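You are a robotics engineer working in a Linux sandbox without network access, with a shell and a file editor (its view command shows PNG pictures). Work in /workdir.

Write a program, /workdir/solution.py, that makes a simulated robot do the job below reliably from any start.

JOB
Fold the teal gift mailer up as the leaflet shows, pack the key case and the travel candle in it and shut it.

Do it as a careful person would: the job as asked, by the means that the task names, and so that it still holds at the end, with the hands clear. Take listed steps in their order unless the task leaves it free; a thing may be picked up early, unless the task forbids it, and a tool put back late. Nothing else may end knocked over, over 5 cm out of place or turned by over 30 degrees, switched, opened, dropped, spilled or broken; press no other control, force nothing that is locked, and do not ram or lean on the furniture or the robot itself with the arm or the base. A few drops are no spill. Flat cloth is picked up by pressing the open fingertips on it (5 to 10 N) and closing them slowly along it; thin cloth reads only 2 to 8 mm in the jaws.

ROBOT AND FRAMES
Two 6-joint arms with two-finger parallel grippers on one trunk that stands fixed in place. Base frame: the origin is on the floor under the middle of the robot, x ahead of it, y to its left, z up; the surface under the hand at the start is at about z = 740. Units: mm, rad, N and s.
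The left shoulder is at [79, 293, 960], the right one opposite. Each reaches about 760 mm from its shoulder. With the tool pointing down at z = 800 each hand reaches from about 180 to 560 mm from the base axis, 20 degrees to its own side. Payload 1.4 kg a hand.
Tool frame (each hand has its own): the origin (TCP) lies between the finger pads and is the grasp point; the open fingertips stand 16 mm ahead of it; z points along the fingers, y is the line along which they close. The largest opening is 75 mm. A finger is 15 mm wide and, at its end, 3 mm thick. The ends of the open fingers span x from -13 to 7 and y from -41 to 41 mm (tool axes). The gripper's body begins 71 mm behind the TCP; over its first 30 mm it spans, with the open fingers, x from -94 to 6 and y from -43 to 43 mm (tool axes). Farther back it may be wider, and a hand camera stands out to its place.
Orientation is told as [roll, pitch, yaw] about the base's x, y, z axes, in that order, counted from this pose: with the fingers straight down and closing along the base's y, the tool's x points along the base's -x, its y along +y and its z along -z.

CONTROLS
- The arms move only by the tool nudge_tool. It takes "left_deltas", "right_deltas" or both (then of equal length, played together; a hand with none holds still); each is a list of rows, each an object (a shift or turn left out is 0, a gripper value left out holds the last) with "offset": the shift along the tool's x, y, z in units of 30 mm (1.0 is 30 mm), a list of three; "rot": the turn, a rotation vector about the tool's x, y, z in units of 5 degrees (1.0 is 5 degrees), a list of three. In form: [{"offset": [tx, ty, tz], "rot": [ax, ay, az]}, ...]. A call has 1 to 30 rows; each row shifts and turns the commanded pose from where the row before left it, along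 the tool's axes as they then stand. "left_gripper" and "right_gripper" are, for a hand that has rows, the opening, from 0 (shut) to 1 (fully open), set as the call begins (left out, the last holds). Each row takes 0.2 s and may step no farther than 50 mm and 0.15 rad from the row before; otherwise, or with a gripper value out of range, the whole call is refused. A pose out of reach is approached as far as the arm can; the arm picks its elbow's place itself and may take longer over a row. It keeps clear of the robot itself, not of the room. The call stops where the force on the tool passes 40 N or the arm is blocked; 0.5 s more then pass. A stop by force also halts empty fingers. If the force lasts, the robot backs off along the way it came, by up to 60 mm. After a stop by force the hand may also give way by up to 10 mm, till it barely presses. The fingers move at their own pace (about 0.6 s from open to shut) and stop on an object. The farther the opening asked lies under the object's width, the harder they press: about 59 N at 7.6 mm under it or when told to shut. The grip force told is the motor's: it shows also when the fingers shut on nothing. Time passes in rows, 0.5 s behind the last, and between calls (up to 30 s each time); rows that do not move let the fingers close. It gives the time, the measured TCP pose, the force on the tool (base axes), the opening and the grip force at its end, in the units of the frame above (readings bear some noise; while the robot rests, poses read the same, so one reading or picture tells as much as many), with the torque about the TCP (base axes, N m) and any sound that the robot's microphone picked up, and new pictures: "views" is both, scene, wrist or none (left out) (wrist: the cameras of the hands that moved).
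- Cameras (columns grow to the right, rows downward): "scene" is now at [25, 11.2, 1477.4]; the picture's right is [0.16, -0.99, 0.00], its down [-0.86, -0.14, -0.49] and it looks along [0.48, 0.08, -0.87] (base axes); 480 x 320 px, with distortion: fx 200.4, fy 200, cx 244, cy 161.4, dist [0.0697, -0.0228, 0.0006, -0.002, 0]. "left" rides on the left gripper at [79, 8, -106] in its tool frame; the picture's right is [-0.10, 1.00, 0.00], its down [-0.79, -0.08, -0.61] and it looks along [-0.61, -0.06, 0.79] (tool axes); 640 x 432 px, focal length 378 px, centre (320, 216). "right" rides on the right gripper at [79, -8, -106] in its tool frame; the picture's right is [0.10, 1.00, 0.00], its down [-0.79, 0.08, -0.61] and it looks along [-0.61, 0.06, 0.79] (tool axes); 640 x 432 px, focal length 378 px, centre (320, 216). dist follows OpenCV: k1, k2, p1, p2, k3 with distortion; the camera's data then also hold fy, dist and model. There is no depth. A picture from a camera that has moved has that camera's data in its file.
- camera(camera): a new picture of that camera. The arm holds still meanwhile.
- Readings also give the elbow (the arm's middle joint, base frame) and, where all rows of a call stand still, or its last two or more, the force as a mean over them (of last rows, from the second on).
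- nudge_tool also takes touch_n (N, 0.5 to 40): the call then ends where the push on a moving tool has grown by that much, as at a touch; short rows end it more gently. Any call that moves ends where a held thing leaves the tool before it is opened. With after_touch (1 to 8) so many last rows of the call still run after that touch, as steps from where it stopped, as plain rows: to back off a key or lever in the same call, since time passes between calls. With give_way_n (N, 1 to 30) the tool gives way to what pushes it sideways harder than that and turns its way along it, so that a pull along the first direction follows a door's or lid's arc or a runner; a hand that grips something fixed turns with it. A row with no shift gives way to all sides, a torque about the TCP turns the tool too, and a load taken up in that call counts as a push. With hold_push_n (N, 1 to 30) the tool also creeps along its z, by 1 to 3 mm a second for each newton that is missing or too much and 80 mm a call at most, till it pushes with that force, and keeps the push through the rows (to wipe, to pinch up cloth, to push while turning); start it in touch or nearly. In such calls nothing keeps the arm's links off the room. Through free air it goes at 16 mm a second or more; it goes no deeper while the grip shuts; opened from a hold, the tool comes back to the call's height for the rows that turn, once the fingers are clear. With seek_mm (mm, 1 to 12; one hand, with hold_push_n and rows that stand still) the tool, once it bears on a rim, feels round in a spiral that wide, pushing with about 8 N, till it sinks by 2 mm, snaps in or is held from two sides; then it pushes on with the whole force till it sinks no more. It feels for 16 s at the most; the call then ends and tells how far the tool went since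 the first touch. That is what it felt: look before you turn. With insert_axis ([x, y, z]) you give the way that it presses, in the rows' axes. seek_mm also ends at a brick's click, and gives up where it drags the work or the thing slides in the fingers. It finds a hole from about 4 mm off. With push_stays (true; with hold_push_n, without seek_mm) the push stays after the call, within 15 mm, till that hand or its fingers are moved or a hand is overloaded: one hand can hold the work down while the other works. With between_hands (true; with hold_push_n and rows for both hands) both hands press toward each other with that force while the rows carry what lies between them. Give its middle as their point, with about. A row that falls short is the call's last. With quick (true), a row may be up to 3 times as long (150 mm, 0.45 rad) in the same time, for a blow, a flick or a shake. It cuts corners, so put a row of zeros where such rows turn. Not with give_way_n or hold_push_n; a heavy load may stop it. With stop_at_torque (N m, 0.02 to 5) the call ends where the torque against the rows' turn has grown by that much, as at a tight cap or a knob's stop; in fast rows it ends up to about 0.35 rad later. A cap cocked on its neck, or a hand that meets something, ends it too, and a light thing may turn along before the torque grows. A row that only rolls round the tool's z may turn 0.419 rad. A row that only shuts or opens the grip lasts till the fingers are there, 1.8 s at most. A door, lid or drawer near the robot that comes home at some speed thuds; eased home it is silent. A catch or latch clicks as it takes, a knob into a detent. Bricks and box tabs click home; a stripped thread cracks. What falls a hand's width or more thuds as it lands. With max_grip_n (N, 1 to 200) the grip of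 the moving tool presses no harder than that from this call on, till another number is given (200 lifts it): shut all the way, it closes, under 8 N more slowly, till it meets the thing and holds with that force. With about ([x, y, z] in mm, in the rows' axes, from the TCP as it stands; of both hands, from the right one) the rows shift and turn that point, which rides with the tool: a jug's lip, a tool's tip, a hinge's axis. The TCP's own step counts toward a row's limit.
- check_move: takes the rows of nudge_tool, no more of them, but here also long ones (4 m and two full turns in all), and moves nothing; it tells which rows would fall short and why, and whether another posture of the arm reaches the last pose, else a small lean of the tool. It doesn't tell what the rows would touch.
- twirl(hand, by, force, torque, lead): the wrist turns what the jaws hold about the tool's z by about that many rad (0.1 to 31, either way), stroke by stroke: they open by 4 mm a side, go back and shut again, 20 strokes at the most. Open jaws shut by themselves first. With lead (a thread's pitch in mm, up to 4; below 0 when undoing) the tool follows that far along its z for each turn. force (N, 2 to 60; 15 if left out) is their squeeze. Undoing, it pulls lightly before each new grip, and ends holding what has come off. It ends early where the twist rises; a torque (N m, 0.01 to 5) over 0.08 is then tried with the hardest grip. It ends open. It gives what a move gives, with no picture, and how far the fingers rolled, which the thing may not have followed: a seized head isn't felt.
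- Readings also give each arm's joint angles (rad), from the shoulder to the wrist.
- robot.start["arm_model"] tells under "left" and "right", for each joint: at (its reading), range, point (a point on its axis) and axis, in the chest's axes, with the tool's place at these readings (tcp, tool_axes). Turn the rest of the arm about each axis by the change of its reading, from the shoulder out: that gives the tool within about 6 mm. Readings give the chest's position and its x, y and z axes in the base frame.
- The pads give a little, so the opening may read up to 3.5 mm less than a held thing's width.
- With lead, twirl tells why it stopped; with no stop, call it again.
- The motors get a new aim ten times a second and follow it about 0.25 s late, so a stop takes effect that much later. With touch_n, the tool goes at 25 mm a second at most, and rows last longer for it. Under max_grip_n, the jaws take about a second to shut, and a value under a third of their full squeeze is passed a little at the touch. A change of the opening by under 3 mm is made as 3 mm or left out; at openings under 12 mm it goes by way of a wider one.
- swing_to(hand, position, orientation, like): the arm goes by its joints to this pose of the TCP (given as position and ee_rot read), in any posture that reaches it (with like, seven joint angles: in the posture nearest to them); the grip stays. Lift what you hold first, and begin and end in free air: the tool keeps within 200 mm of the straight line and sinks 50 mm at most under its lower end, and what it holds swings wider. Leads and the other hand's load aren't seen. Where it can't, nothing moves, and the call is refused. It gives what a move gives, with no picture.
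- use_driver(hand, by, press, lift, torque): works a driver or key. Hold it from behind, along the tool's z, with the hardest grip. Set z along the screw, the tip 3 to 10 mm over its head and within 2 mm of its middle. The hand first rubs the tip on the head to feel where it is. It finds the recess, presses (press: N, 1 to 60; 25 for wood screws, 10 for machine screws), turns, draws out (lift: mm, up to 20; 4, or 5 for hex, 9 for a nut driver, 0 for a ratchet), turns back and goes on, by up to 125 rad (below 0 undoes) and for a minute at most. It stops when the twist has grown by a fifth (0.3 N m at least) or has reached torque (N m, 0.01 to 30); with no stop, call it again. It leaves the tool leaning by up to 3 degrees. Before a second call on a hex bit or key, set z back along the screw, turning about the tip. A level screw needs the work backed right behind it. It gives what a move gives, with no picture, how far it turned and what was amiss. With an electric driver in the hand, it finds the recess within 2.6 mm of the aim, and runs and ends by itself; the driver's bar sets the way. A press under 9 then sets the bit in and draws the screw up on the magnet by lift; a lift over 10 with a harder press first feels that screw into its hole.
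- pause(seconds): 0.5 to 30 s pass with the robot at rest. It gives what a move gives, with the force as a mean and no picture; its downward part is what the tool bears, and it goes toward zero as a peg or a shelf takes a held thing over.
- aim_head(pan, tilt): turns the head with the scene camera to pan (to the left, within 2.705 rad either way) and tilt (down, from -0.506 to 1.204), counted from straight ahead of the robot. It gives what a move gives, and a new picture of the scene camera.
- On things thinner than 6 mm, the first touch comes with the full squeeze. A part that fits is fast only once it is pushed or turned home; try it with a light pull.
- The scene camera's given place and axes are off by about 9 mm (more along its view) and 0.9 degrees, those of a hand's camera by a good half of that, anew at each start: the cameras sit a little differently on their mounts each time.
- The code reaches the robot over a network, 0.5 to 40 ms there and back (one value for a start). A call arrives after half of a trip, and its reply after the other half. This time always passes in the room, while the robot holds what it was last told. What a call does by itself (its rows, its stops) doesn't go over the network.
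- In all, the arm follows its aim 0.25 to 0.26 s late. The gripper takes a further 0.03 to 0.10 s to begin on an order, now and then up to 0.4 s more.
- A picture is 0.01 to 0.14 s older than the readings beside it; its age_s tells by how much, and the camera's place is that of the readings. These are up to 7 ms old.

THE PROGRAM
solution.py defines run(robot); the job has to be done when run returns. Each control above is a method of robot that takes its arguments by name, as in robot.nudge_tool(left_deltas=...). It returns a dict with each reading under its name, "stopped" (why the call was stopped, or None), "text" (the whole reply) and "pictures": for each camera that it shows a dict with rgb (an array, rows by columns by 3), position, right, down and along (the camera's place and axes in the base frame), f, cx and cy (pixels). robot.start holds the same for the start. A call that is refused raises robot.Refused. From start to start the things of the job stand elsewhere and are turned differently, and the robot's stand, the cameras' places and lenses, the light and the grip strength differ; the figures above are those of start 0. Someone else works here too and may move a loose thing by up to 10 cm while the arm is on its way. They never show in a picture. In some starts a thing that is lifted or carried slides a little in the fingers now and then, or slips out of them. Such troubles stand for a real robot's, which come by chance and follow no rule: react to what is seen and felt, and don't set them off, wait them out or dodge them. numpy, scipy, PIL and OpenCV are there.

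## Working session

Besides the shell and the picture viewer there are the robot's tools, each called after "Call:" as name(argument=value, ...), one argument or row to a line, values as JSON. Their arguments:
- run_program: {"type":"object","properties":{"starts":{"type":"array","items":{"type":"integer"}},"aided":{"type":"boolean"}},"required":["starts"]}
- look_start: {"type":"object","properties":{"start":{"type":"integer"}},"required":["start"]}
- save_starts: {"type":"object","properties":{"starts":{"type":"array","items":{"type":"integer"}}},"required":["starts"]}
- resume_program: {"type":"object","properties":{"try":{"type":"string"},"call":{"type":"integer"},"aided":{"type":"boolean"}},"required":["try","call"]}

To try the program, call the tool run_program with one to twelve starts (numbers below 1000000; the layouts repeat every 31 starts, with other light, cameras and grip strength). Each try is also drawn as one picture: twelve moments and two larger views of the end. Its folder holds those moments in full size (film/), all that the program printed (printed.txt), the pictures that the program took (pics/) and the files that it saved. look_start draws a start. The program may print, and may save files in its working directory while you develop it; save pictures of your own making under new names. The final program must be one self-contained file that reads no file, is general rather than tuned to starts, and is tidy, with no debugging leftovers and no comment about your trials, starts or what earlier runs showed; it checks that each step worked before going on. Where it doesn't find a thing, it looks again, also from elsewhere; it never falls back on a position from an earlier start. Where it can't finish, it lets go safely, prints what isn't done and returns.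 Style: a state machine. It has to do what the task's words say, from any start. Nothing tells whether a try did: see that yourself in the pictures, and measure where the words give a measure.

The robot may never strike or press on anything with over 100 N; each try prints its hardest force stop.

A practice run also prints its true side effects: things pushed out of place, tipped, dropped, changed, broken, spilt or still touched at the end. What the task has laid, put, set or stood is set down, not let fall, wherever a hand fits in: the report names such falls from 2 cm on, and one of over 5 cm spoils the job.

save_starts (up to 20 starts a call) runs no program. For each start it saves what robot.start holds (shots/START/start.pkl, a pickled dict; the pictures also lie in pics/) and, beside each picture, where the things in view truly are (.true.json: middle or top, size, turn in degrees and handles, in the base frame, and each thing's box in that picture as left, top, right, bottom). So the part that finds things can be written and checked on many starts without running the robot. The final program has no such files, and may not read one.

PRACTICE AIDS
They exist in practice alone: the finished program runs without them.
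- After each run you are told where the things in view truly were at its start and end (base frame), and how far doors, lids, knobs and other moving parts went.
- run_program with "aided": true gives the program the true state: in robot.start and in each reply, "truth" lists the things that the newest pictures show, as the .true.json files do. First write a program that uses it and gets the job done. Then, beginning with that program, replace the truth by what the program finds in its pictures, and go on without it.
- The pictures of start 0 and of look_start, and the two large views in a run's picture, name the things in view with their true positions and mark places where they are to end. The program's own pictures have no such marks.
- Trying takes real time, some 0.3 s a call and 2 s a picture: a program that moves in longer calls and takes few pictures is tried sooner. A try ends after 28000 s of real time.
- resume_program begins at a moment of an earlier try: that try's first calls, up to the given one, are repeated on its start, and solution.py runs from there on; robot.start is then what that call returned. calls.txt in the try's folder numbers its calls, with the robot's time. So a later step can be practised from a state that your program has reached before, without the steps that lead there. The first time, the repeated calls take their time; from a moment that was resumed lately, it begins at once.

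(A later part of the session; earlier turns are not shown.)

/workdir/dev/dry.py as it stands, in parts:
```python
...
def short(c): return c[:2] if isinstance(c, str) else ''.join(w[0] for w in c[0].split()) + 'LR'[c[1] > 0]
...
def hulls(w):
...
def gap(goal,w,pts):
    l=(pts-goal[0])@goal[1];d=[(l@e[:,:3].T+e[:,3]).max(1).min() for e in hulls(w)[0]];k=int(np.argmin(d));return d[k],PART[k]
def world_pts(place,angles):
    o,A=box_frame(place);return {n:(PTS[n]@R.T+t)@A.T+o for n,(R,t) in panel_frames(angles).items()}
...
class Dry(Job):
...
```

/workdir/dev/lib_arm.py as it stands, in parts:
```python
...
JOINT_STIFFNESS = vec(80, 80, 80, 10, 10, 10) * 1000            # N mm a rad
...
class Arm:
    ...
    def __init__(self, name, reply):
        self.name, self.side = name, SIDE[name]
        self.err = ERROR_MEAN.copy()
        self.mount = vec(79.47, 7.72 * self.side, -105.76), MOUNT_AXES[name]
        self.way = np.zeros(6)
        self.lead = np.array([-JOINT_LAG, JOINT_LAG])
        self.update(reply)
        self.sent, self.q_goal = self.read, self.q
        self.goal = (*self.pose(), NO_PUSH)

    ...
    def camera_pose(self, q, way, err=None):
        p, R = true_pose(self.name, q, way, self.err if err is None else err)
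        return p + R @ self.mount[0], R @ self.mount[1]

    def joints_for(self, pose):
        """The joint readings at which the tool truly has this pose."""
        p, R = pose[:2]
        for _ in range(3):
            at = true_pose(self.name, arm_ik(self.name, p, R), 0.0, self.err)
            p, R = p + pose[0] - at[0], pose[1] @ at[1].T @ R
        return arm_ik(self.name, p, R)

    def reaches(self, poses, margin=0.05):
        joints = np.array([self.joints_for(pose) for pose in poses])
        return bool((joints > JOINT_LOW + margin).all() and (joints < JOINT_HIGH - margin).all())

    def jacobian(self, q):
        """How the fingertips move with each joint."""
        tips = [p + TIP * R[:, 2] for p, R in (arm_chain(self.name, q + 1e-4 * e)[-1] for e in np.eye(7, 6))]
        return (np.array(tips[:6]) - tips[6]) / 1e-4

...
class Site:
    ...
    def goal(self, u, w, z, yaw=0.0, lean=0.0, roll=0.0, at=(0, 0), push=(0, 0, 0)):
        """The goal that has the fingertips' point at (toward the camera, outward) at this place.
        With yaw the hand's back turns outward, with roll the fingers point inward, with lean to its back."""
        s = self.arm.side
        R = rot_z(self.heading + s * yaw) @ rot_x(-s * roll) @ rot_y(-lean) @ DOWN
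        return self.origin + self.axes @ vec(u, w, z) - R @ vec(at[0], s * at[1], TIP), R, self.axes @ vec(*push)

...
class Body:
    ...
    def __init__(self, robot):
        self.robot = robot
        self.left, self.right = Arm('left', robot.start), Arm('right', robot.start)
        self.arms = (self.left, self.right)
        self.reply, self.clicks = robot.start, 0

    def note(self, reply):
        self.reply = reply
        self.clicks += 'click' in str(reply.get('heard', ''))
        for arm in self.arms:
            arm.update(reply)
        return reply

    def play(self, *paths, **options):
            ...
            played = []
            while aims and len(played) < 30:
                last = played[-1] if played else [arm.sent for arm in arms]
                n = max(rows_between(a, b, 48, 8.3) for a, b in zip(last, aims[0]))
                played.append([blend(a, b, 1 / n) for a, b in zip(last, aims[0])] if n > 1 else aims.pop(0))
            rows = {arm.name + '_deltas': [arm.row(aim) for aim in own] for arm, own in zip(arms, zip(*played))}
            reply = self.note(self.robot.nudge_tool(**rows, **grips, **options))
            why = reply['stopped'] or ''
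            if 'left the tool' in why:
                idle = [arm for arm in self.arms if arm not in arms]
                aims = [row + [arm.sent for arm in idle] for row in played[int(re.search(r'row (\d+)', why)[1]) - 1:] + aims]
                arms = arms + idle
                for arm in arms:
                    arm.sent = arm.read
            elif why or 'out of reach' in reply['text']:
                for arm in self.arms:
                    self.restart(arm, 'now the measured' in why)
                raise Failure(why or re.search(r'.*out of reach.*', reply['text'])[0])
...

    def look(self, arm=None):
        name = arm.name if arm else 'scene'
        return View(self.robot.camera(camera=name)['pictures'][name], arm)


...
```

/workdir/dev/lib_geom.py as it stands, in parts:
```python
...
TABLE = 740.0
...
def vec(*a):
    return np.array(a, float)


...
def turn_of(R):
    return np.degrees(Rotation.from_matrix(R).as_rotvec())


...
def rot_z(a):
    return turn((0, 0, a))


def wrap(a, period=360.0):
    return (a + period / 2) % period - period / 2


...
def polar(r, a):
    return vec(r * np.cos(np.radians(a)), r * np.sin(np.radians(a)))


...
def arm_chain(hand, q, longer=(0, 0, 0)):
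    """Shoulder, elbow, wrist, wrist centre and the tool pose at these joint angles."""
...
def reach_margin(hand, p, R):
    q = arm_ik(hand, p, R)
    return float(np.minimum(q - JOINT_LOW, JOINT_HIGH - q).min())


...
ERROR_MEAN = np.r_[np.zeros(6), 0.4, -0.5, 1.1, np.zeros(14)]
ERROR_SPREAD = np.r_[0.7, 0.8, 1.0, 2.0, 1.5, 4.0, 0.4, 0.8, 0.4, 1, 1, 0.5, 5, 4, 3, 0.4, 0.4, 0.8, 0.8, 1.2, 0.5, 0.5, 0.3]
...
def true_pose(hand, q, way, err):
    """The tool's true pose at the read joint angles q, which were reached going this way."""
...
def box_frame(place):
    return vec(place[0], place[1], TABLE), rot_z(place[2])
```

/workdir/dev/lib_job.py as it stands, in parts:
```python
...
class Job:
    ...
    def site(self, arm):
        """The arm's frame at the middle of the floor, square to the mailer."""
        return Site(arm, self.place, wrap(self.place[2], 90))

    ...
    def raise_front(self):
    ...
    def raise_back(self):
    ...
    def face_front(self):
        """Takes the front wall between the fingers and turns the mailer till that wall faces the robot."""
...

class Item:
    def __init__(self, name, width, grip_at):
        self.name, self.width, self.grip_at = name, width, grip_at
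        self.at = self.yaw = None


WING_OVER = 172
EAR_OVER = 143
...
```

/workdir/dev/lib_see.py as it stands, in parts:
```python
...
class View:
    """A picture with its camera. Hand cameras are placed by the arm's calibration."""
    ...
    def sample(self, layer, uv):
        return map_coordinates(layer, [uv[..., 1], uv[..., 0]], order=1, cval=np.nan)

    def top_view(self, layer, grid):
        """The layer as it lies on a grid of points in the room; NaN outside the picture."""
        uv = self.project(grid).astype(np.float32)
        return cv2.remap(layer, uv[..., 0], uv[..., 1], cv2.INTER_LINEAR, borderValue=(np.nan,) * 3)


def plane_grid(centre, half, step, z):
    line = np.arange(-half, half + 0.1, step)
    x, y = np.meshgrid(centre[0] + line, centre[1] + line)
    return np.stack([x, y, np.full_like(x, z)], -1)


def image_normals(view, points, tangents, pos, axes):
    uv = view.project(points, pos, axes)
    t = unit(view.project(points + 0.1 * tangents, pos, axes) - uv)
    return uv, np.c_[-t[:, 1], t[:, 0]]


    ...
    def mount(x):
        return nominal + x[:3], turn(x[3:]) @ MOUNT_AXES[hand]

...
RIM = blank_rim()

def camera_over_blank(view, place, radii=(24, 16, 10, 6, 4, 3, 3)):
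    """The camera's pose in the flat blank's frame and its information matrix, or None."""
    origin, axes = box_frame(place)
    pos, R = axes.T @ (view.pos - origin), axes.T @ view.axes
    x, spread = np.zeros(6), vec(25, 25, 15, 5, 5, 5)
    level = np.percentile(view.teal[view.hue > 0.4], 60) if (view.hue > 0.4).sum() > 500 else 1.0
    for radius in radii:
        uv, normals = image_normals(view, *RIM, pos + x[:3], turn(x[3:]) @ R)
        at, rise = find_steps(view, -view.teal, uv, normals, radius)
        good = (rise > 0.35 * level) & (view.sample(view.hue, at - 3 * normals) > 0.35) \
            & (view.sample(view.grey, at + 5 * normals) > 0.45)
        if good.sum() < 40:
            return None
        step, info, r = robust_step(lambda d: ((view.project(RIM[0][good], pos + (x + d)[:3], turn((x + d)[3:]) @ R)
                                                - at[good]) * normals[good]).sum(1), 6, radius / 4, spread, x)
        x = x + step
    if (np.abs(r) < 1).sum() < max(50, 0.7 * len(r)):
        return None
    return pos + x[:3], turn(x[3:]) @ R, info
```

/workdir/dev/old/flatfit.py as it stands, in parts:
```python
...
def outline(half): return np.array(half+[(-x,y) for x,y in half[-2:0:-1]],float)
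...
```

View /workdir/v/a.png

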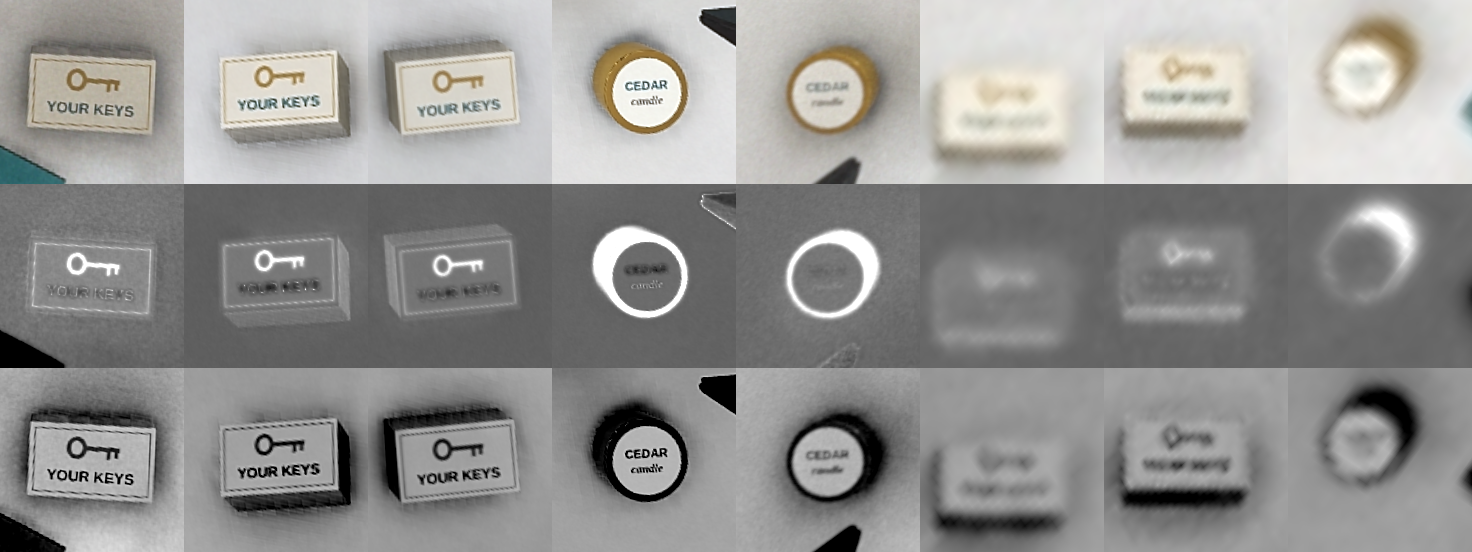

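```bash
cd /workdir; cat > dev/lib_fit.py <<'E'


class Item:
    """A thing to pack: its outline, the part of it that bears a print, and where it was seen last."""

    def __init__(self, name, outline, printed, height, warmth, yaws):
        self.name, self.height, self.warmth, self.yaws = name, height, warmth, yaws
        self.outline, self.printed = np.array(outline, float), np.array(printed, float)
        self.width = np.ptp(self.outline[:, 1])
        self.round = len(yaws) == 1
        self.place = None


def make_items():
    circle, square = np.array([polar(1, a) for a in range(0, 360, 15)]), np.array([(1, 1), (-1, 1), (-1, -1), (1, -1)])
    return [Item('travel candle', 24.5 * circle, 21 * circle, 18, 0.16, [0.0]),
            Item('key case', square * (37.5, 22.5), square * (29, 13), 17, 0.038, np.arange(-90.0, 90, 6))]


def table_like(view, grid):
    """On this grid: how much warmer in colour than the table each point is, and which points are bright enough to tell."""
    image = view.top_view(view.image, grid)
    grey = image.mean(-1)
    warmth = (image[..., 0] - image[..., 2]) / (grey + 0.03)
    usable = (grey > 0.22) & (view.top_view(view.hue, grid) < 0.2)
    plain = usable & (grey > 0.6) & (np.abs(warmth) < 0.12)
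    return warmth - (np.median(warmth[plain]) if plain.any() else 0.0), usable & ((grey > 0.4) | (warmth > 0.07))


def search_item(view, item, centre, within, step, yaws=None, but=()):
    """The item's (x, y, yaw) near centre that fits the picture best, and how well (1 at best)."""
    half = int(62 / step)
    grid = plane_grid(centre, half * step + step * np.ceil(within / step), step, TABLE + item.height)
    warmth, usable = table_like(view, grid)
    vote = np.where(usable, np.clip(warmth / item.warmth - 1, -0.6, 0.6) / 0.6, 0).astype(np.float32)
    for place in but:
        vote[np.linalg.norm(grid[..., :2] - place[:2], axis=-1) < 42] = 0
    foot = (view.pos[:2] - centre[:2]) * item.height / (view.pos[2] - TABLE)

    def filled(points):
        corners = cv2.convexHull(np.round((points / step + half) * 8).astype(np.int32))
        return cv2.fillConvexPoly(np.zeros((2 * half + 1,) * 2, np.float32), corners, 1, shift=3)

    best = None
    for yaw in item.yaws if yaws is None else yaws:
        top, printed = (points @ rot_z(yaw)[:2, :2].T for points in (item.outline, item.printed))
        whole = filled(np.r_[top, top + foot])
        inside, rim = whole - filled(printed), cv2.dilate(whole, np.ones((2 * int(9 / step) + 1,) * 2)) - whole
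        scores = cv2.matchTemplate(vote, inside / inside.sum() - rim / rim.sum(), cv2.TM_CCORR) / 2
        _, score, _, (i, j) = cv2.minMaxLoc(scores)
        if best is None or score > best[1]:
            best = vec(*grid[j + half, i + half, :2], yaw), score
    return best


def find_item(view, item, centre, within, but=()):
    """Searches coarsely, then finely round the best place."""
    place, _ = search_item(view, item, vec(*centre[:2]), within, 3.0, but=but)
    place, _ = search_item(view, item, place, 15, 1.5, but=but)
    return search_item(view, item, place, 4, 0.6, None if item.round else place[2] + np.arange(-6, 6.1, 1.5), but)


def free_table(view):
    """A grid over the table and which of its points show the bare top."""
    grid = plane_grid((500, 0), 640, 8.0, TABLE)
    warmth, usable = table_like(view, grid)
    return grid[..., :2], usable & (np.abs(warmth) < 0.045) & (view.top_view(view.grey, grid) > 0.55)


def near_edge(view):
    """How far ahead the table begins."""
    grid, bare = free_table(view)
    bare = cv2.morphologyEx(bare.astype(np.uint8), cv2.MORPH_OPEN, np.ones((5, 5), np.uint8)) * (grid[..., 0] > 100)
    return np.percentile(grid[0, bare[np.abs(grid[:, 0, 1]) < 350].argmax(1), 0][bare[np.abs(grid[:, 0, 1]) < 350].any(1)], 20)
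E
python3 - <<'E'
s=open('/workdir/dev/lib_job.py').read()
a=s.index("class Item:"); b=s.index("WING_OVER = 172")
open('/workdir/dev/lib_job.py','w').write(s[:a]+s[b:])
E
cat > /tmp/v4.py <<'E'
import json,glob,pickle,time
exec(open('dev/lib_geom.py').read()+open('dev/lib_see.py').read()+open('dev/lib_fit.py').read())
np.set_printoptions(precision=0,suppress=True)
for s in range(40):
    st=pickle.load(open(f'shots/{s}/start.pkl','rb'));v=View(st['pictures']['scene'])
    T={t['name']:t for t in json.load(open(glob.glob(f'shots/{s}/pics/*scene.true.json')[0]))['things']}
    out=[s,round(near_edge(v))];but=[];t0=time.time()
    for it in make_items():
        p,sc=find_item(v,it,(450,0),520,but);but.append(p)
        t=T.get(it.name);out+=[it.name[:3],round(sc,2),np.r_[p[:2]-t['centre'][:2],0 if it.round else wrap(p[2]-t['yaw'],180)] if t else ('hidden',p)]
    print(*out,round(time.time()-t0,1))
E
python3 /tmp/v4.py
```

```text
0 260 tra 0.7 [-5.  6.  0.] key 0.82 [-5. -6. -0.] 0.2
1 196 tra 0.63 [5. 7. 0.] key 0.47 [ 9. 11. -4.] 0.2
2 204 tra 0.69 [ -8. -14.   0.] key 0.55 [ -1. -10.   2.] 0.2
3 276 tra 0.87 [18.  3.  0.] key 0.68 [18. 18.  5.] 0.2
4 196 tra 0.62 [-17.  -3.   0.] key 0.8 [-18.  -2.   1.] 0.2
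5 260 tra 0.69 [-5. 14.  0.] key 0.76 [-3. 15.  0.] 0.2
6 268 tra 0.82 [17. -8.  0.] key 0.74 [5. 0. 0.] 0.2
7 260 tra 0.65 [ 5. -6.  0.] key 0.79 [ 2. -2. -2.] 0.5
8 196 tra 0.75 [ 9. -4.  0.] key 0.66 [ 1. -1.  4.] 0.4
9 220 tra 0.6 [ 7. 24.  0.] key 0.75 [11. 34.  1.] 0.2
10 212 tra 0.65 [-1.  2.  0.] key 0.48 [ 423. -373.   15.] 0.2
11 260 tra 0.84 [ 4. -2.  0.] key 0.82 [2. 5. 1.] 0.2
12 244 tra 0.69 [ -7. -13.   0.] key 0.83 [-11.  -2.   2.] 0.2
13 212 tra 0.78 [-1. -3.  0.] key 0.74 [-0. -4.  2.] 0.2
14 316 tra 0.78 [-2. 19.  0.] key 0.86 [-2. 13.  1.] 0.2
15 268 tra 0.62 [  2. -11.   0.] key 0.83 [  7. -14.   0.] 0.2
16 212 tra 0.79 [ 4. -5.  0.] key 0.36 [10. 17. 38.] 0.2
17 220 tra 0.84 [12. -5.  0.] key 0.7 [12. -5.  2.] 0.2
18 188 tra 0.79 [-11. -10.   0.] key 0.42 [ -48. -465.    3.] 0.2
19 196 tra 0.75 [ 2. -2.  0.] key 0.38 [567. -97. -88.] 0.2
20 260 tra 0.81 [-5. 17.  0.] key 0.85 [-1.  7. -0.] 0.2
21 236 tra 0.83 [17.  8.  0.] key 0.75 [24.  4. -2.] 0.2
22 284 tra 0.74 [-17.  -1.   0.] key 0.76 [-23.   5.   0.] 0.2
23 308 tra 0.74 [-3. -3.  0.] key 0.82 [2. 1. 1.] 0.2
24 308 tra 0.63 [-11.  21.   0.] key 0.82 [-9.  7.  2.] 0.4
25 276 tra 0.79 [16. 12.  0.] key 0.67 [17. 33.  0.] 0.2
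26 252 tra 0.81 [ -9. -13.   0.] key 0.45 [-126. -627.   50.] 0.2
27 276 tra 0.76 [ 23. -12.   0.] key 0.83 [19. -2.  1.] 0.2
28 268 tra 0.74 [8. 9. 0.] key 0.4 [-245.  191.   60.] 0.2
29 212 tra 0.68 [-14.  32.   0.] key 0.62 [-7. 10. -0.] 0.4
30 196 tra 0.64 [-2.  2.  0.] key 0.84 [-10.  -4.   1.] 0.2
31 260 tra 0.75 [-2. -1.  0.] key 0.41 [-212.   89.  -34.] 0.2
32 196 tra 0.81 [-0. -4.  0.] key 0.35 [ 750. -130.   28.] 0.2
33 228 tra 0.86 [ 14. -19.   0.] key 0.71 [21. 12.  3.] 0.2
34 268 tra 0.73 [1. 0. 0.] key 0.45 [-246.  139.   48.] 0.2
35 220 tra 0.87 [ 3. -5.  0.] key 0.39 [616. -71.  56.] 0.2
36 268 tra 0.65 [ 6. -2.  0.] key 0.83 [ 3. -4.  0.] 0.2
37 260 tra 0.83 [11. -2.  0.] key 0.66 [-3. -0. -2.] 0.2
38 244 tra 0.72 [-21. -15.   0.] key 0.8 [-15. -15.  -2.] 0.2
39 204 tra 0.72 [14. -3.  0.] key 0.77 [ 9.  4. -0.] 0.2
```

```bash
cd /workdir; cat > /tmp/v5.py <<'E'
import json,glob,pickle,time
exec(open('dev/lib_geom.py').read()+open('dev/lib_see.py').read()+open('dev/lib_fit.py').read())
ims=[]
for s in (1,10,16,18,19,26,28,31,32,34,35,29):
    st=pickle.load(open(f'shots/{s}/start.pkl','rb'));v=View(st['pictures']['scene'])
    t={t['name']:t for t in json.load(open(glob.glob(f'shots/{s}/pics/*scene.true.json')[0]))['things']}['key case']
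    g=plane_grid(t['centre'],100,1.6,757);w,u=table_like(v,g);im=np.nan_to_num(v.top_view(v.image,g))[...,::-1]*230
    vote=np.where(u,np.clip(w/0.038-1,-.6,.6)/.6,0)
    ims.append(np.vstack([np.clip(im,0,255),np.dstack([vote*120+128]*3)]))
cv2.imwrite('v/a.png',np.hstack(ims).astype('uint8'))
E
python3 /tmp/v5.py
```

```text
(no output)
```

View /workdir/v/a.png

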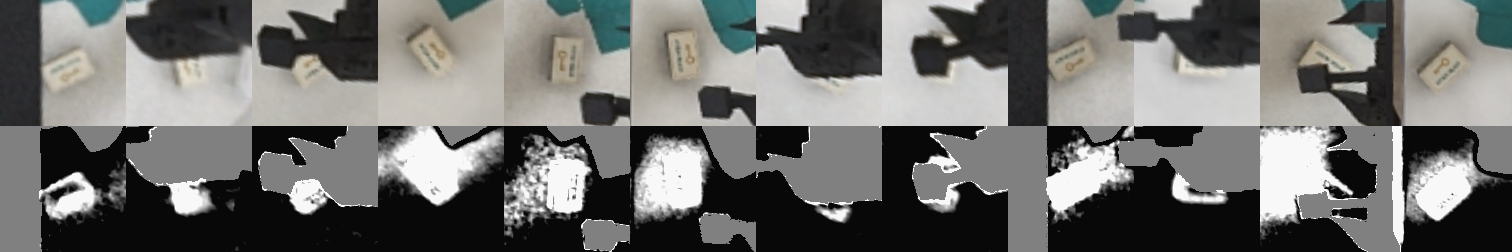

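```bash
cd /workdir; python3 - <<'E'
s=open('dev/lib_fit.py').read()
s=s.replace('''def search_item(view''','''def over_surroundings(layer, usable, step):
    """What is left of the layer when its patches wider than an item, such as shadows, are taken away."""
    def blurred(values, size):
        weight = cv2.GaussianBlur(usable.astype(np.float32), (0, 0), size / step)
        return cv2.GaussianBlur(np.where(usable, values, 0).astype(np.float32), (0, 0), size / step) / (weight + 1e-4)

    smooth = np.where(usable, blurred(layer, 3), blurred(np.minimum(layer, 0.06), 12))
    disc = cv2.getStructuringElement(cv2.MORPH_ELLIPSE, (2 * int(36 / step) + 1,) * 2)
    return layer - cv2.morphologyEx(smooth, cv2.MORPH_OPEN, disc)


def search_item(view''')
s=s.replace("    half = int(62 / step)\n","    half = int(70 / step)\n").replace("    vote = np.where(usable, np.clip(warmth / item.warmth","    vote = np.where(usable, np.clip(over_surroundings(warmth, usable, step) / item.warmth")
open('dev/lib_fit.py','w').write(s)
E
python3 /tmp/v4.py | awk '{printf "%s | ", $0; if (NR%2==0) print ""}'; sed -i 's/np.clip(w\/0.038/np.clip(over_surroundings(w,u,1.6)\/0.038/' /tmp/v5.py; python3 /tmp/v5.py
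```

```text
0 260 tra 0.71 [-5.  6.  0.] key 0.83 [-5. -6. -0.] 0.5 | 1 196 tra 0.68 [4. 7. 0.] key 0.5 [ 9. 10. -4.] 0.5 | 
2 204 tra 0.69 [ -8. -14.   0.] key 0.53 [ -0. -10.   2.] 0.5 | 3 276 tra 0.87 [18.  3.  0.] key 0.58 [18. 17.  4.] 0.5 | 
4 196 tra 0.6 [-17.  -3.   0.] key 0.8 [-18.  -2.   1.] 0.5 | 5 260 tra 0.69 [-5. 14.  0.] key 0.76 [-3. 15.  0.] 0.5 | 
6 268 tra 0.83 [16. -8.  0.] key 0.76 [6. 0. 0.] 0.5 | 7 260 tra 0.65 [ 5. -6.  0.] key 0.71 [ 2. -2. -2.] 0.7 | 
8 196 tra 0.74 [ 9. -4.  0.] key 0.78 [ 0.  0. -0.] 1.0 | 9 220 tra 0.6 [ 7. 24.  0.] key 0.67 [11. 33. -0.] 0.6 | 
10 212 tra 0.66 [-1.  2.  0.] key 0.38 [4. 2. 0.] 0.5 | 11 260 tra 0.84 [ 4. -2.  0.] key 0.83 [2. 4. 1.] 0.5 | 
12 244 tra 0.69 [ -7. -13.   0.] key 0.83 [-11.  -2.   1.] 0.5 | 13 212 tra 0.78 [-1. -3.  0.] key 0.79 [-0. -4.  2.] 0.5 | 
14 316 tra 0.8 [-2. 19.  0.] key 0.86 [-2. 13.  1.] 0.5 | 15 268 tra 0.62 [  2. -11.   0.] key 0.82 [  7. -14.   0.] 0.5 | 
16 212 tra 0.8 [ 4. -5.  0.] key 0.35 [ 9. 12. 24.] 0.7 | 17 220 tra 0.85 [12. -5.  0.] key 0.68 [12. -5.  1.] 1.0 | 
18 188 tra 0.79 [-11. -10.   0.] key 0.52 [-11. -15.   2.] 0.5 | 19 196 tra 0.77 [ 2. -2.  0.] key 0.71 [ 2. -5. -0.] 0.6 | 
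20 260 tra 0.82 [-5. 17.  0.] key 0.84 [-1.  8. -0.] 0.8 | 21 236 tra 0.81 [17.  7.  0.] key 0.75 [24.  3. -2.] 1.0 | 
22 284 tra 0.74 [-17.  -1.   0.] key 0.73 [-22.   5.   0.] 0.9 | 23 308 tra 0.74 [-3. -3.  0.] key 0.81 [ 2.  1. -0.] 0.8 | 
24 308 tra 0.63 [-11.  21.   0.] key 0.78 [-9.  7. -2.] 1.0 | 25 276 tra 0.79 [16. 12.  0.] key 0.67 [17. 32.  0.] 0.7 | 
26 252 tra 0.83 [ -9. -13.   0.] key 0.76 [-14. -14.   2.] 0.5 | 27 276 tra 0.76 [ 23. -12.   0.] key 0.83 [19. -2.  1.] 0.5 | 
28 268 tra 0.74 [8. 9. 0.] key 0.43 [-247.  186.   58.] 0.9 | 29 212 tra 0.69 [-14.  32.   0.] key 0.82 [-6. 10. -2.] 0.5 | 
30 196 tra 0.65 [-2.  2.  0.] key 0.82 [-10.  -4.   1.] 0.5 | 31 260 tra 0.75 [-2. -1.  0.] key 0.41 [-211.   89.  -34.] 0.5 | 
32 196 tra 0.83 [-0. -4.  0.] key 0.64 [ 3. -4. -5.] 0.5 | 33 228 tra 0.86 [ 14. -19.   0.] key 0.73 [21. 12.  3.] 0.6 | 
34 268 tra 0.73 [1. 0. 0.] key 0.45 [10. -1.  0.] 0.5 | 35 220 tra 0.89 [ 3. -5.  0.] key 0.47 [ 8.  2. -2.] 0.5 | 
36 268 tra 0.66 [ 6. -2.  0.] key 0.83 [ 3. -4.  0.] 0.5 | 37 260 tra 0.84 [11. -2.  0.] key 0.67 [-2.  0. -2.] 0.5 | 
38 244 tra 0.73 [-21. -15.   0.] key 0.76 [-16. -15.  -2.] 0.5 | 39 204 tra 0.73 [14. -3.  0.] key 0.84 [ 9.  4. -0.] 0.8 | 
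```

View /workdir/v/a.png

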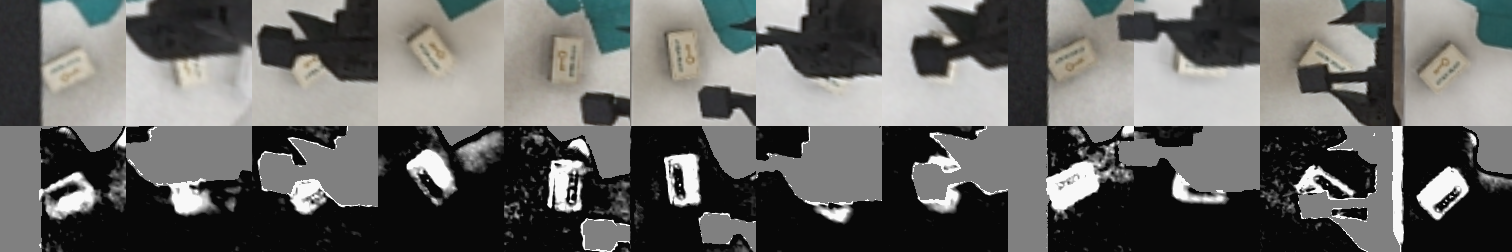

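```bash
cd /workdir; python3 - <<'E'
import pickle,numpy as np
np.set_printoptions(precision=0,suppress=True,linewidth=200)
L=[]
for s in range(40):
    st=pickle.load(open(f'shots/{s}/start.pkl','rb'))
    L.append(np.r_[st['left_position'],np.degrees(st['left_ee_rot']),st['right_position'],np.degrees(st['right_ee_rot']),np.degrees(st['head pan, tilt'])])
L=np.array(L);print(L.min(0));print(L.max(0));print(L[[5,7,12,20,22,4]])
print(np.sort(L[:,1]));print(np.sort(-L[:,7]))
E
cat > /tmp/v6.py <<'E'
import cv2,numpy as np,glob
ims=[cv2.imread(glob.glob(f'shots/{s}/pics/*scene.png')[0]) for s in (5,7,12,14,22,27)]
cv2.imwrite('v/a.png',np.vstack([np.hstack(ims[:3]),np.hstack(ims[3:])]))
E
python3 /tmp/v6.py
```

```text
[ 234.  -15.  950.   -1.   -1.   -0.  231. -582.  950.   -1.   -1.   -0.  -40.   46.]
[ 363.  587. 1018.    1.    1.    0.  358.  -34. 1024.    1.    1.    1.   23.   69.]
[[ 287.  430.  990.    1.    0.    0.  231. -489. 1011.   -1.    0.   -0.  -23.   57.]
 [ 316.  541.  954.    1.    0.    0.  271. -452. 1012.   -1.    0.   -0.   -3.   62.]
 [ 288.  428. 1000.    1.   -0.    0.  289. -564.  954.   -0.   -1.   -0.  -19.   67.]
 [ 298.  411.  991.    1.   -0.    0.  266. -582.  952.   -0.   -0.   -0.   -6.   66.]
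 [ 292.  414.  992.    1.    1.    0.  271. -578.  953.   -1.    0.   -0.    3.   46.]
 [ 297.  398.  950.    0.    1.    0.  338. -316.  956.    0.    0.    1.  -40.   62.]]
[-15.  17.  33.  62.  78.  92.  93. 108. 117. 120. 122. 124. 128. 130. 160. 163. 166. 167. 169. 179. 184. 186. 204. 205. 234. 263. 366. 398. 411. 414. 428. 430. 447. 476. 478. 494. 541. 572. 575.
 587.]
[ 34.  46.  46.  47.  79.  84. 103. 120. 163. 180. 189. 214. 223. 248. 294. 311. 316. 380. 422. 422. 423. 430. 441. 442. 452. 455. 471. 472. 472. 480. 482. 489. 517. 535. 537. 543. 564. 566. 578.
 582.]
```

View /workdir/v/a.png

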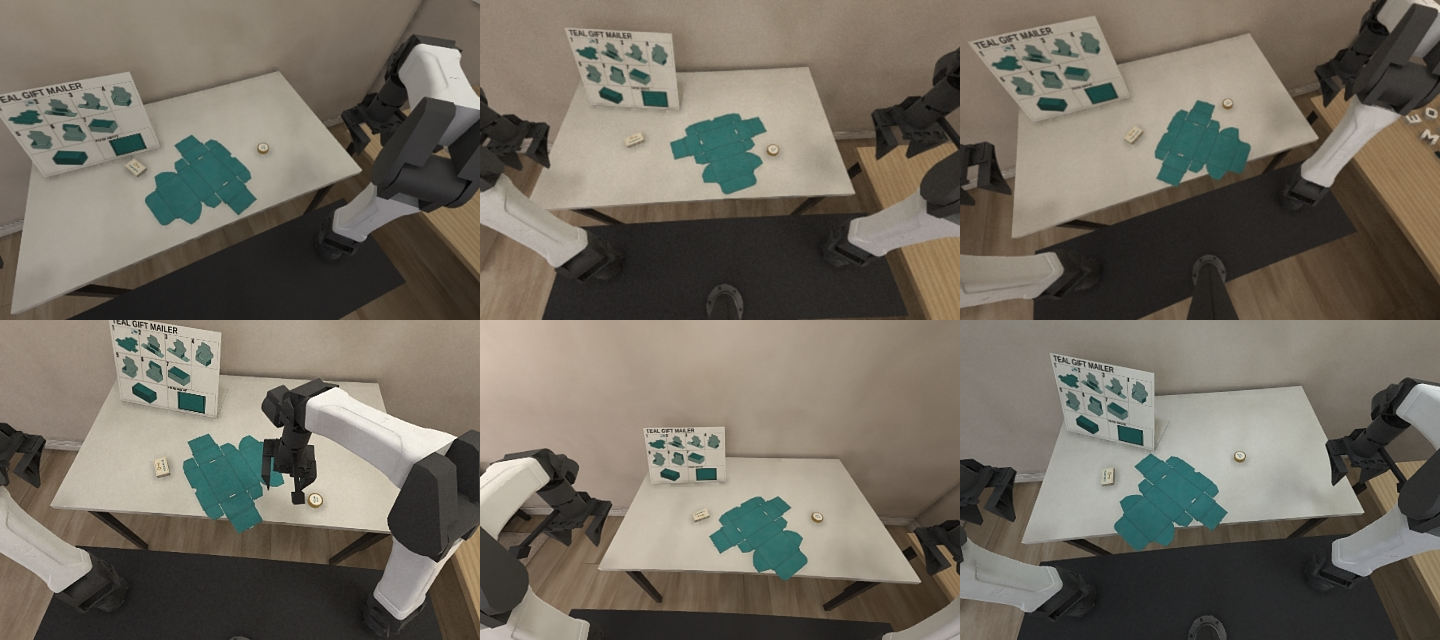

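```bash
cd /workdir; cat > /tmp/t5.py <<'E'
exec(open('/workdir/dev/dry.py').read())
import io,contextlib,re
for place in [(440,5,0),(440,-40,0),(440,-80,0),(470,-40,0),(500,-40,0),(500,0,0),(420,-40,0),(450,-40,8),(450,-40,-8)]:
    j=Dry(place); b=io.StringIO()
    with contextlib.redirect_stdout(b):
        j.raise_front(); j.raise_back(); j.face_front()
    out=[];lab=''
    for l in b.getvalue().split('\n'):
        if l.startswith('--'): lab=l.split()[1]
        for m in re.findall(r'[LR](?: (?:JOINT\d \S+|WRISTX \d+|CAMX \d+))+|HANDS \d+',l): out.append(f'{lab}>{m}')
    print(place,'; '.join(out))
E
python3 /tmp/t5.py
```

```text
(440, 5, 0) under>HANDS 50; held>HANDS 22; half>HANDS 48; half>HANDS 25; over>HANDS 25; under>HANDS 50; up>R WRISTX 204 CAMX 214; held>HANDS 51; over>HANDS 51; free>R WRISTX 208; free>HANDS 44
(440, -40, 0) under>HANDS 50; held>HANDS 22; half>HANDS 48; half>HANDS 25; over>HANDS 25; under>HANDS 50; up>R WRISTX 202 CAMX 211; held>HANDS 51; over>HANDS 51; free>R WRISTX 207; free>HANDS 44
(440, -80, 0) under>HANDS 50; held>HANDS 22; half>HANDS 48; half>HANDS 25; over>HANDS 25; under>HANDS 50; up>R WRISTX 200 CAMX 208; held>L JOINT3 -0.20@18; held>HANDS 51; over>L JOINT3 0.00@0; over>HANDS 51; free>R WRISTX 205 CAMX 218; free>HANDS 44; free>L JOINT3 0.05@12; free>HANDS 44; free>HANDS 62
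(470, -40, 0) under>HANDS 50; held>HANDS 22; half>HANDS 48; half>HANDS 25; over>HANDS 25; under>HANDS 50; held>L JOINT3 -0.20@18; held>HANDS 51; over>L JOINT3 -0.09@0; over>HANDS 51; free>HANDS 44; free>HANDS 64
(500, -40, 0) under>HANDS 50; held>HANDS 22; half>HANDS 48; half>HANDS 25; over>HANDS 25; under>HANDS 50; held>L JOINT3 -0.20@15; held>HANDS 51; over>L JOINT3 -0.20@0; over>HANDS 51; free>HANDS 44; free>L JOINT3 -0.12@12; free>HANDS 58
(500, 0, 0) under>HANDS 50; held>HANDS 22; half>HANDS 48; half>HANDS 25; over>HANDS 25; under>HANDS 50; held>L JOINT3 -0.20@17; held>HANDS 51; over>L JOINT3 -0.20@0; over>HANDS 51; free>HANDS 44
(420, -40, 0) under>HANDS 50; held>HANDS 22; half>HANDS 48; half>HANDS 25; over>HANDS 25; under>HANDS 50; up>R WRISTX 184 CAMX 195; held>HANDS 51; over>HANDS 51; free>R WRISTX 188 CAMX 203; free>HANDS 44
(450, -40, 8) under>HANDS 50; held>HANDS 22; half>HANDS 48; half>HANDS 25; over>HANDS 25; under>HANDS 50; up>R WRISTX 215; held>HANDS 51; over>HANDS 51; free>HANDS 44; free>HANDS 67
(450, -40, -8) under>HANDS 50; held>HANDS 22; half>HANDS 48; half>HANDS 25; over>HANDS 25; under>HANDS 50; up>R WRISTX 210 CAMX 207; held>L JOINT3 0.07@18; held>HANDS 51; over>L JOINT3 0.13@0; over>HANDS 51; free>R WRISTX 215 CAMX 216; free>HANDS 44
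```

```bash
cd /workdir; cat > /tmp/t6.py <<'E'
exec(open('/workdir/dev/dry.py').read())
import itertools
def hands(j,l,r,wl,wr): return min(gap(l,wl,hulls(wr)[1]@r[1].T+r[0])[0],gap(r,wr,hulls(wl)[1]@l[1].T+l[0])[0])
for place in ((445,0,0),(465,0,0),(465,30,0)):
  j=Dry(place);j.angles['front']=83;L,R=j.site(j.left),j.site(j.right)
  for hu,hw,hy,hl,hr in ((-166,15,-90,20,-17),(-141,15,-90,20,-30),(-141,10,-90,30,-30),(-141,10,-75,20,-30),(-141,10,-100,25,-30)):
    h=R.goal(hu,hw,3,hy,hl,hr,push=(0,0,-18));q=j.right.joints_for(h);c=arm_chain('right',q+j.right.jacobian(q)@h[2]/JOINT_STIFFNESS)[-1]
    cl=[]
    for a in range(30,141,10):
        j.angles['back']=a;W=world_pts(j.place,j.angles);cl.append(min((gap(h,0,W[n])[0],short(n),a) for n in W if np.ptp(W[n][:,2])>3))
    o=f'{place} {hu,hw,hy,hl,hr} m={reach_margin("right",*c):.2f} wr={(c[0]+c[1]@(-44,0,-166.3))[0]:.0f} cam={(c[0]+c[1]@(79,0,-106))[0]:.0f} card {min(cl)[0]:.0f}{min(cl)[1:]}'
    for su,sy,sl,sr in((-30,-25,10,45),(-30,-35,20,45),(-20,-45,25,35)):
        G=[L.goal(su,*(polar(192,a)+(51.5,1.3)),np.interp(a,(80,140),(0,sy)),np.interp(a,(80,140),(10,sl)),np.interp(a,(80,140),(45,sr)),(0,20)) for a in range(80,147,11)]
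        o+=f' | {min(reach_margin("left",*g[:2]) for g in G):.2f} H{min(hands(j,g,h,40,0) for g in G):.0f}'
    print(o)
E
python3 /tmp/t6.py
```

```text
(445, 0, 0) (-166, 15, -90, 20, -17) m=0.68 wr=210 cam=222 card 14('wL', 140) | 0.57 H51 | 0.73 H48 | 0.59 H49
(445, 0, 0) (-141, 15, -90, 20, -30) m=0.61 wr=195 cam=225 card 6('wL', 140) | 0.57 H50 | 0.73 H48 | 0.59 H51
(445, 0, 0) (-141, 10, -90, 30, -30) m=0.48 wr=194 cam=225 card 5('wL', 140) | 0.57 H53 | 0.73 H47 | 0.59 H51
(445, 0, 0) (-141, 10, -75, 20, -30) m=0.75 wr=196 cam=202 card 6('wL', 90) | 0.57 H46 | 0.73 H42 | 0.59 H55
(445, 0, 0) (-141, 10, -100, 25, -30) m=0.50 wr=199 cam=242 card 1('wL', 140) | 0.57 H52 | 0.73 H50 | 0.59 H53
(465, 0, 0) (-166, 15, -90, 20, -17) m=0.73 wr=228 cam=239 card 14('wL', 140) | 0.37 H51 | 0.58 H48 | 0.41 H49
(465, 0, 0) (-141, 15, -90, 20, -30) m=0.65 wr=213 cam=241 card 6('wL', 140) | 0.37 H50 | 0.58 H48 | 0.41 H51
(465, 0, 0) (-141, 10, -90, 30, -30) m=0.52 wr=211 cam=241 card 5('wL', 140) | 0.37 H53 | 0.58 H47 | 0.41 H51
(465, 0, 0) (-141, 10, -75, 20, -30) m=0.78 wr=214 cam=219 card 6('wL', 90) | 0.37 H46 | 0.58 H42 | 0.41 H55
(465, 0, 0) (-141, 10, -100, 25, -30) m=0.55 wr=217 cam=258 card 1('wL', 140) | 0.37 H52 | 0.58 H50 | 0.41 H53
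(465, 30, 0) (-166, 15, -90, 20, -17) m=0.84 wr=229 cam=240 card 14('wL', 140) | 0.53 H51 | 0.70 H48 | 0.58 H49
(465, 30, 0) (-141, 15, -90, 20, -30) m=0.76 wr=214 cam=243 card 6('wL', 140) | 0.53 H50 | 0.70 H48 | 0.58 H51
(465, 30, 0) (-141, 10, -90, 30, -30) m=0.63 wr=213 cam=244 card 5('wL', 140) | 0.53 H53 | 0.70 H47 | 0.58 H51
(465, 30, 0) (-141, 10, -75, 20, -30) m=0.91 wr=215 cam=221 card 6('wL', 90) | 0.53 H46 | 0.70 H42 | 0.58 H55
(465, 30, 0) (-141, 10, -100, 25, -30) m=0.66 wr=218 cam=261 card 1('wL', 140) | 0.53 H52 | 0.70 H50 | 0.58 H53
```

```bash
cd /workdir
python3 - <<'E'
s=open('/workdir/dev/lib_arm.py').read()
s=s.replace('''        self.way = np.zeros(6)
        self.lead =''','''        self.load = None
        self.way = np.zeros(6)
        self.lead =''')
s=s.replace('''    def jacobian(self, q):''','''    def can(self, goals):
        """Whether the arm reaches these goals with ease and keeps its wrist and camera off the trunk."""
        for p, R, _ in goals:
            wrist, camera = p + R @ (-44, 0, -166.3), p + R @ self.mount[0]
            if (wrist[2] < 985 and wrist[0] < 215) or (camera[2] < 910 and camera[0] < 212):
                return False
        return self.reaches(goals, 0.12)

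    def jacobian(self, q):''')
s=s.replace("            if 'left the tool' in why:\n","            if 'left the tool' in why and not any(arm.load for arm in self.arms):\n")
a=s.index("    def look(self, arm=None):")
s=s[:a]+'''    def aim_head(self, pan, tilt):
        self.note(self.robot.aim_head(pan=pan, tilt=tilt))
        self.head = None

    def look(self, arm=None):
        view = View(self.robot.camera(camera=arm.name if arm else 'scene')['pictures'][arm.name if arm else 'scene'], arm)
        if self.head and not arm:
            view.pos, view.axes = self.head
        return view


# ---------------------------------------------------------------- calibration

def calibrate(arms, series):
    """Fits the arms' errors to the camera poses seen over the flat blank. Each series of such sightings
    has the blank in one place, roughly known; the fitted places are returned."""
    n, floor = len(ERROR_MEAN), np.diag(vec(0.4, 0.4, 0.4, 0.12, 0.12, 0.12) ** 2)
    seen = [(k, view, pos, R, np.linalg.cholesky(np.linalg.inv(2 * np.linalg.inv(info + 1e-3 * np.eye(6)) + floor)).T)
            for k, (_, sightings) in enumerate(series) for view, (pos, R, info) in sightings]
    rough = np.array([place for place, _ in series])

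    def residual(x):
        errs, places = dict(zip(arms, x[:2 * n].reshape(2, n))), x[2 * n:].reshape(-1, 3)
        r = [((places - rough) / (25, 25, 4)).ravel()] + [(e - ERROR_MEAN) / ERROR_SPREAD for e in errs.values()]
        for k, view, pos, R, weight in seen:
            (origin, axes), (p, A) = box_frame(places[k]), view.arm.camera_pose(view.q, view.way, errs[view.arm])
            r.append(weight @ np.r_[axes.T @ (p - origin) - pos, turn_of(axes.T @ A @ R.T)])
        return np.concatenate(r)

    fit = least_squares(residual, np.r_[arms[0].err, arms[1].err, rough.ravel()], loss='soft_l1', f_scale=3, max_nfev=8)
    for arm, err in zip(arms, fit.x[:2 * n].reshape(2, n)):
        arm.err = err
        arm.goal = (*true_pose(arm.name, arm.q_goal, 0.0, err), arm.goal[2])
    return fit.x[2 * n:].reshape(-1, 3), np.sqrt(np.mean(fit.fun[rough.size + 2 * n:] ** 2))
'''
s=s.replace("        self.reply, self.clicks = robot.start, 0\n","        self.reply, self.clicks, self.head = robot.start, 0, None\n")
open('/workdir/dev/lib_arm.py','w').write(s)

s=open('/workdir/dev/lib_see.py').read()
s=s.replace('''def camera_over_blank(view, place, radii=(24, 16, 10, 6, 4, 3, 3)):''','''def camera_over_blank(view, place):''')
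s=s.replace('''    x, spread = np.zeros(6), vec(25, 25, 15, 5, 5, 5)
    level =''','''    x, spread = np.zeros(6), vec(25, 25, 15, 5, 5, 5) if view.arm else vec(12, 12, 12, 1.2, 1.2, 1.2)
    level =''').replace("    for radius in radii:\n        uv, normals = image_normals(view, *RIM","    for radius in (24, 16, 10, 6, 4, 3, 3) if view.arm else (6, 4, 3, 2, 2):\n        uv, normals = image_normals(view, *RIM")
s=s.replace("view.sample(view.hue, at - 3 * normals)","view.sample(view.hue, at - min(radius, 3) * normals)").replace("view.sample(view.grey, at + 5 * normals)","view.sample(view.grey, at + min(radius, 5) * normals)")
open('/workdir/dev/lib_see.py','w').write(s)
E
git -C /workdir status 2>&1 | head -1; python3 - <<'E'
import pickle,numpy as np
log,pics=pickle.load(open('/workdir/runs/061_start29/log.pkl','rb'))
print(len(pics),[(p['cam'],p['n']) for p in pics])
E
ls runs | tr '\n' ' '
```

```text
bash: line 423: git: command not found
7 [('scene', 1), ('scene', 17), ('scene', 33), ('scene', 37), ('scene', 49), ('scene', 53), ('scene', 72)]
002_start1 004_start7 005_start7 006_start11 007_start1 007_start11 007_start29 007_start3 008_start11 009_start3 010_start3 011_start3 012_start3 013_start3 014_start3 015_start3 016_start3 017_start3 018_start3 019_start3 020_start3 021_start3 022_start3 023_start3 024_start3 025_start3 026_start3 027_start3 028_start3 029_start3 030_start3 031_start3 032_start3 033_start3 034_start29 035_start29 036_start29 037_start29 038_start29 039_start29 040_start29 041_start29 042_start29 043_start29 044_start29 045_start29 046_start29 047_start29 048_start29 049_start29 050_start29 051_start29 052_start29 053_start29 054_start29 055_start29 056_start29 057_start29 058_start29 059_start29 060_start29 061_start29 062_start29 063_start29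 064_start29 065_start29 066_start29 
```

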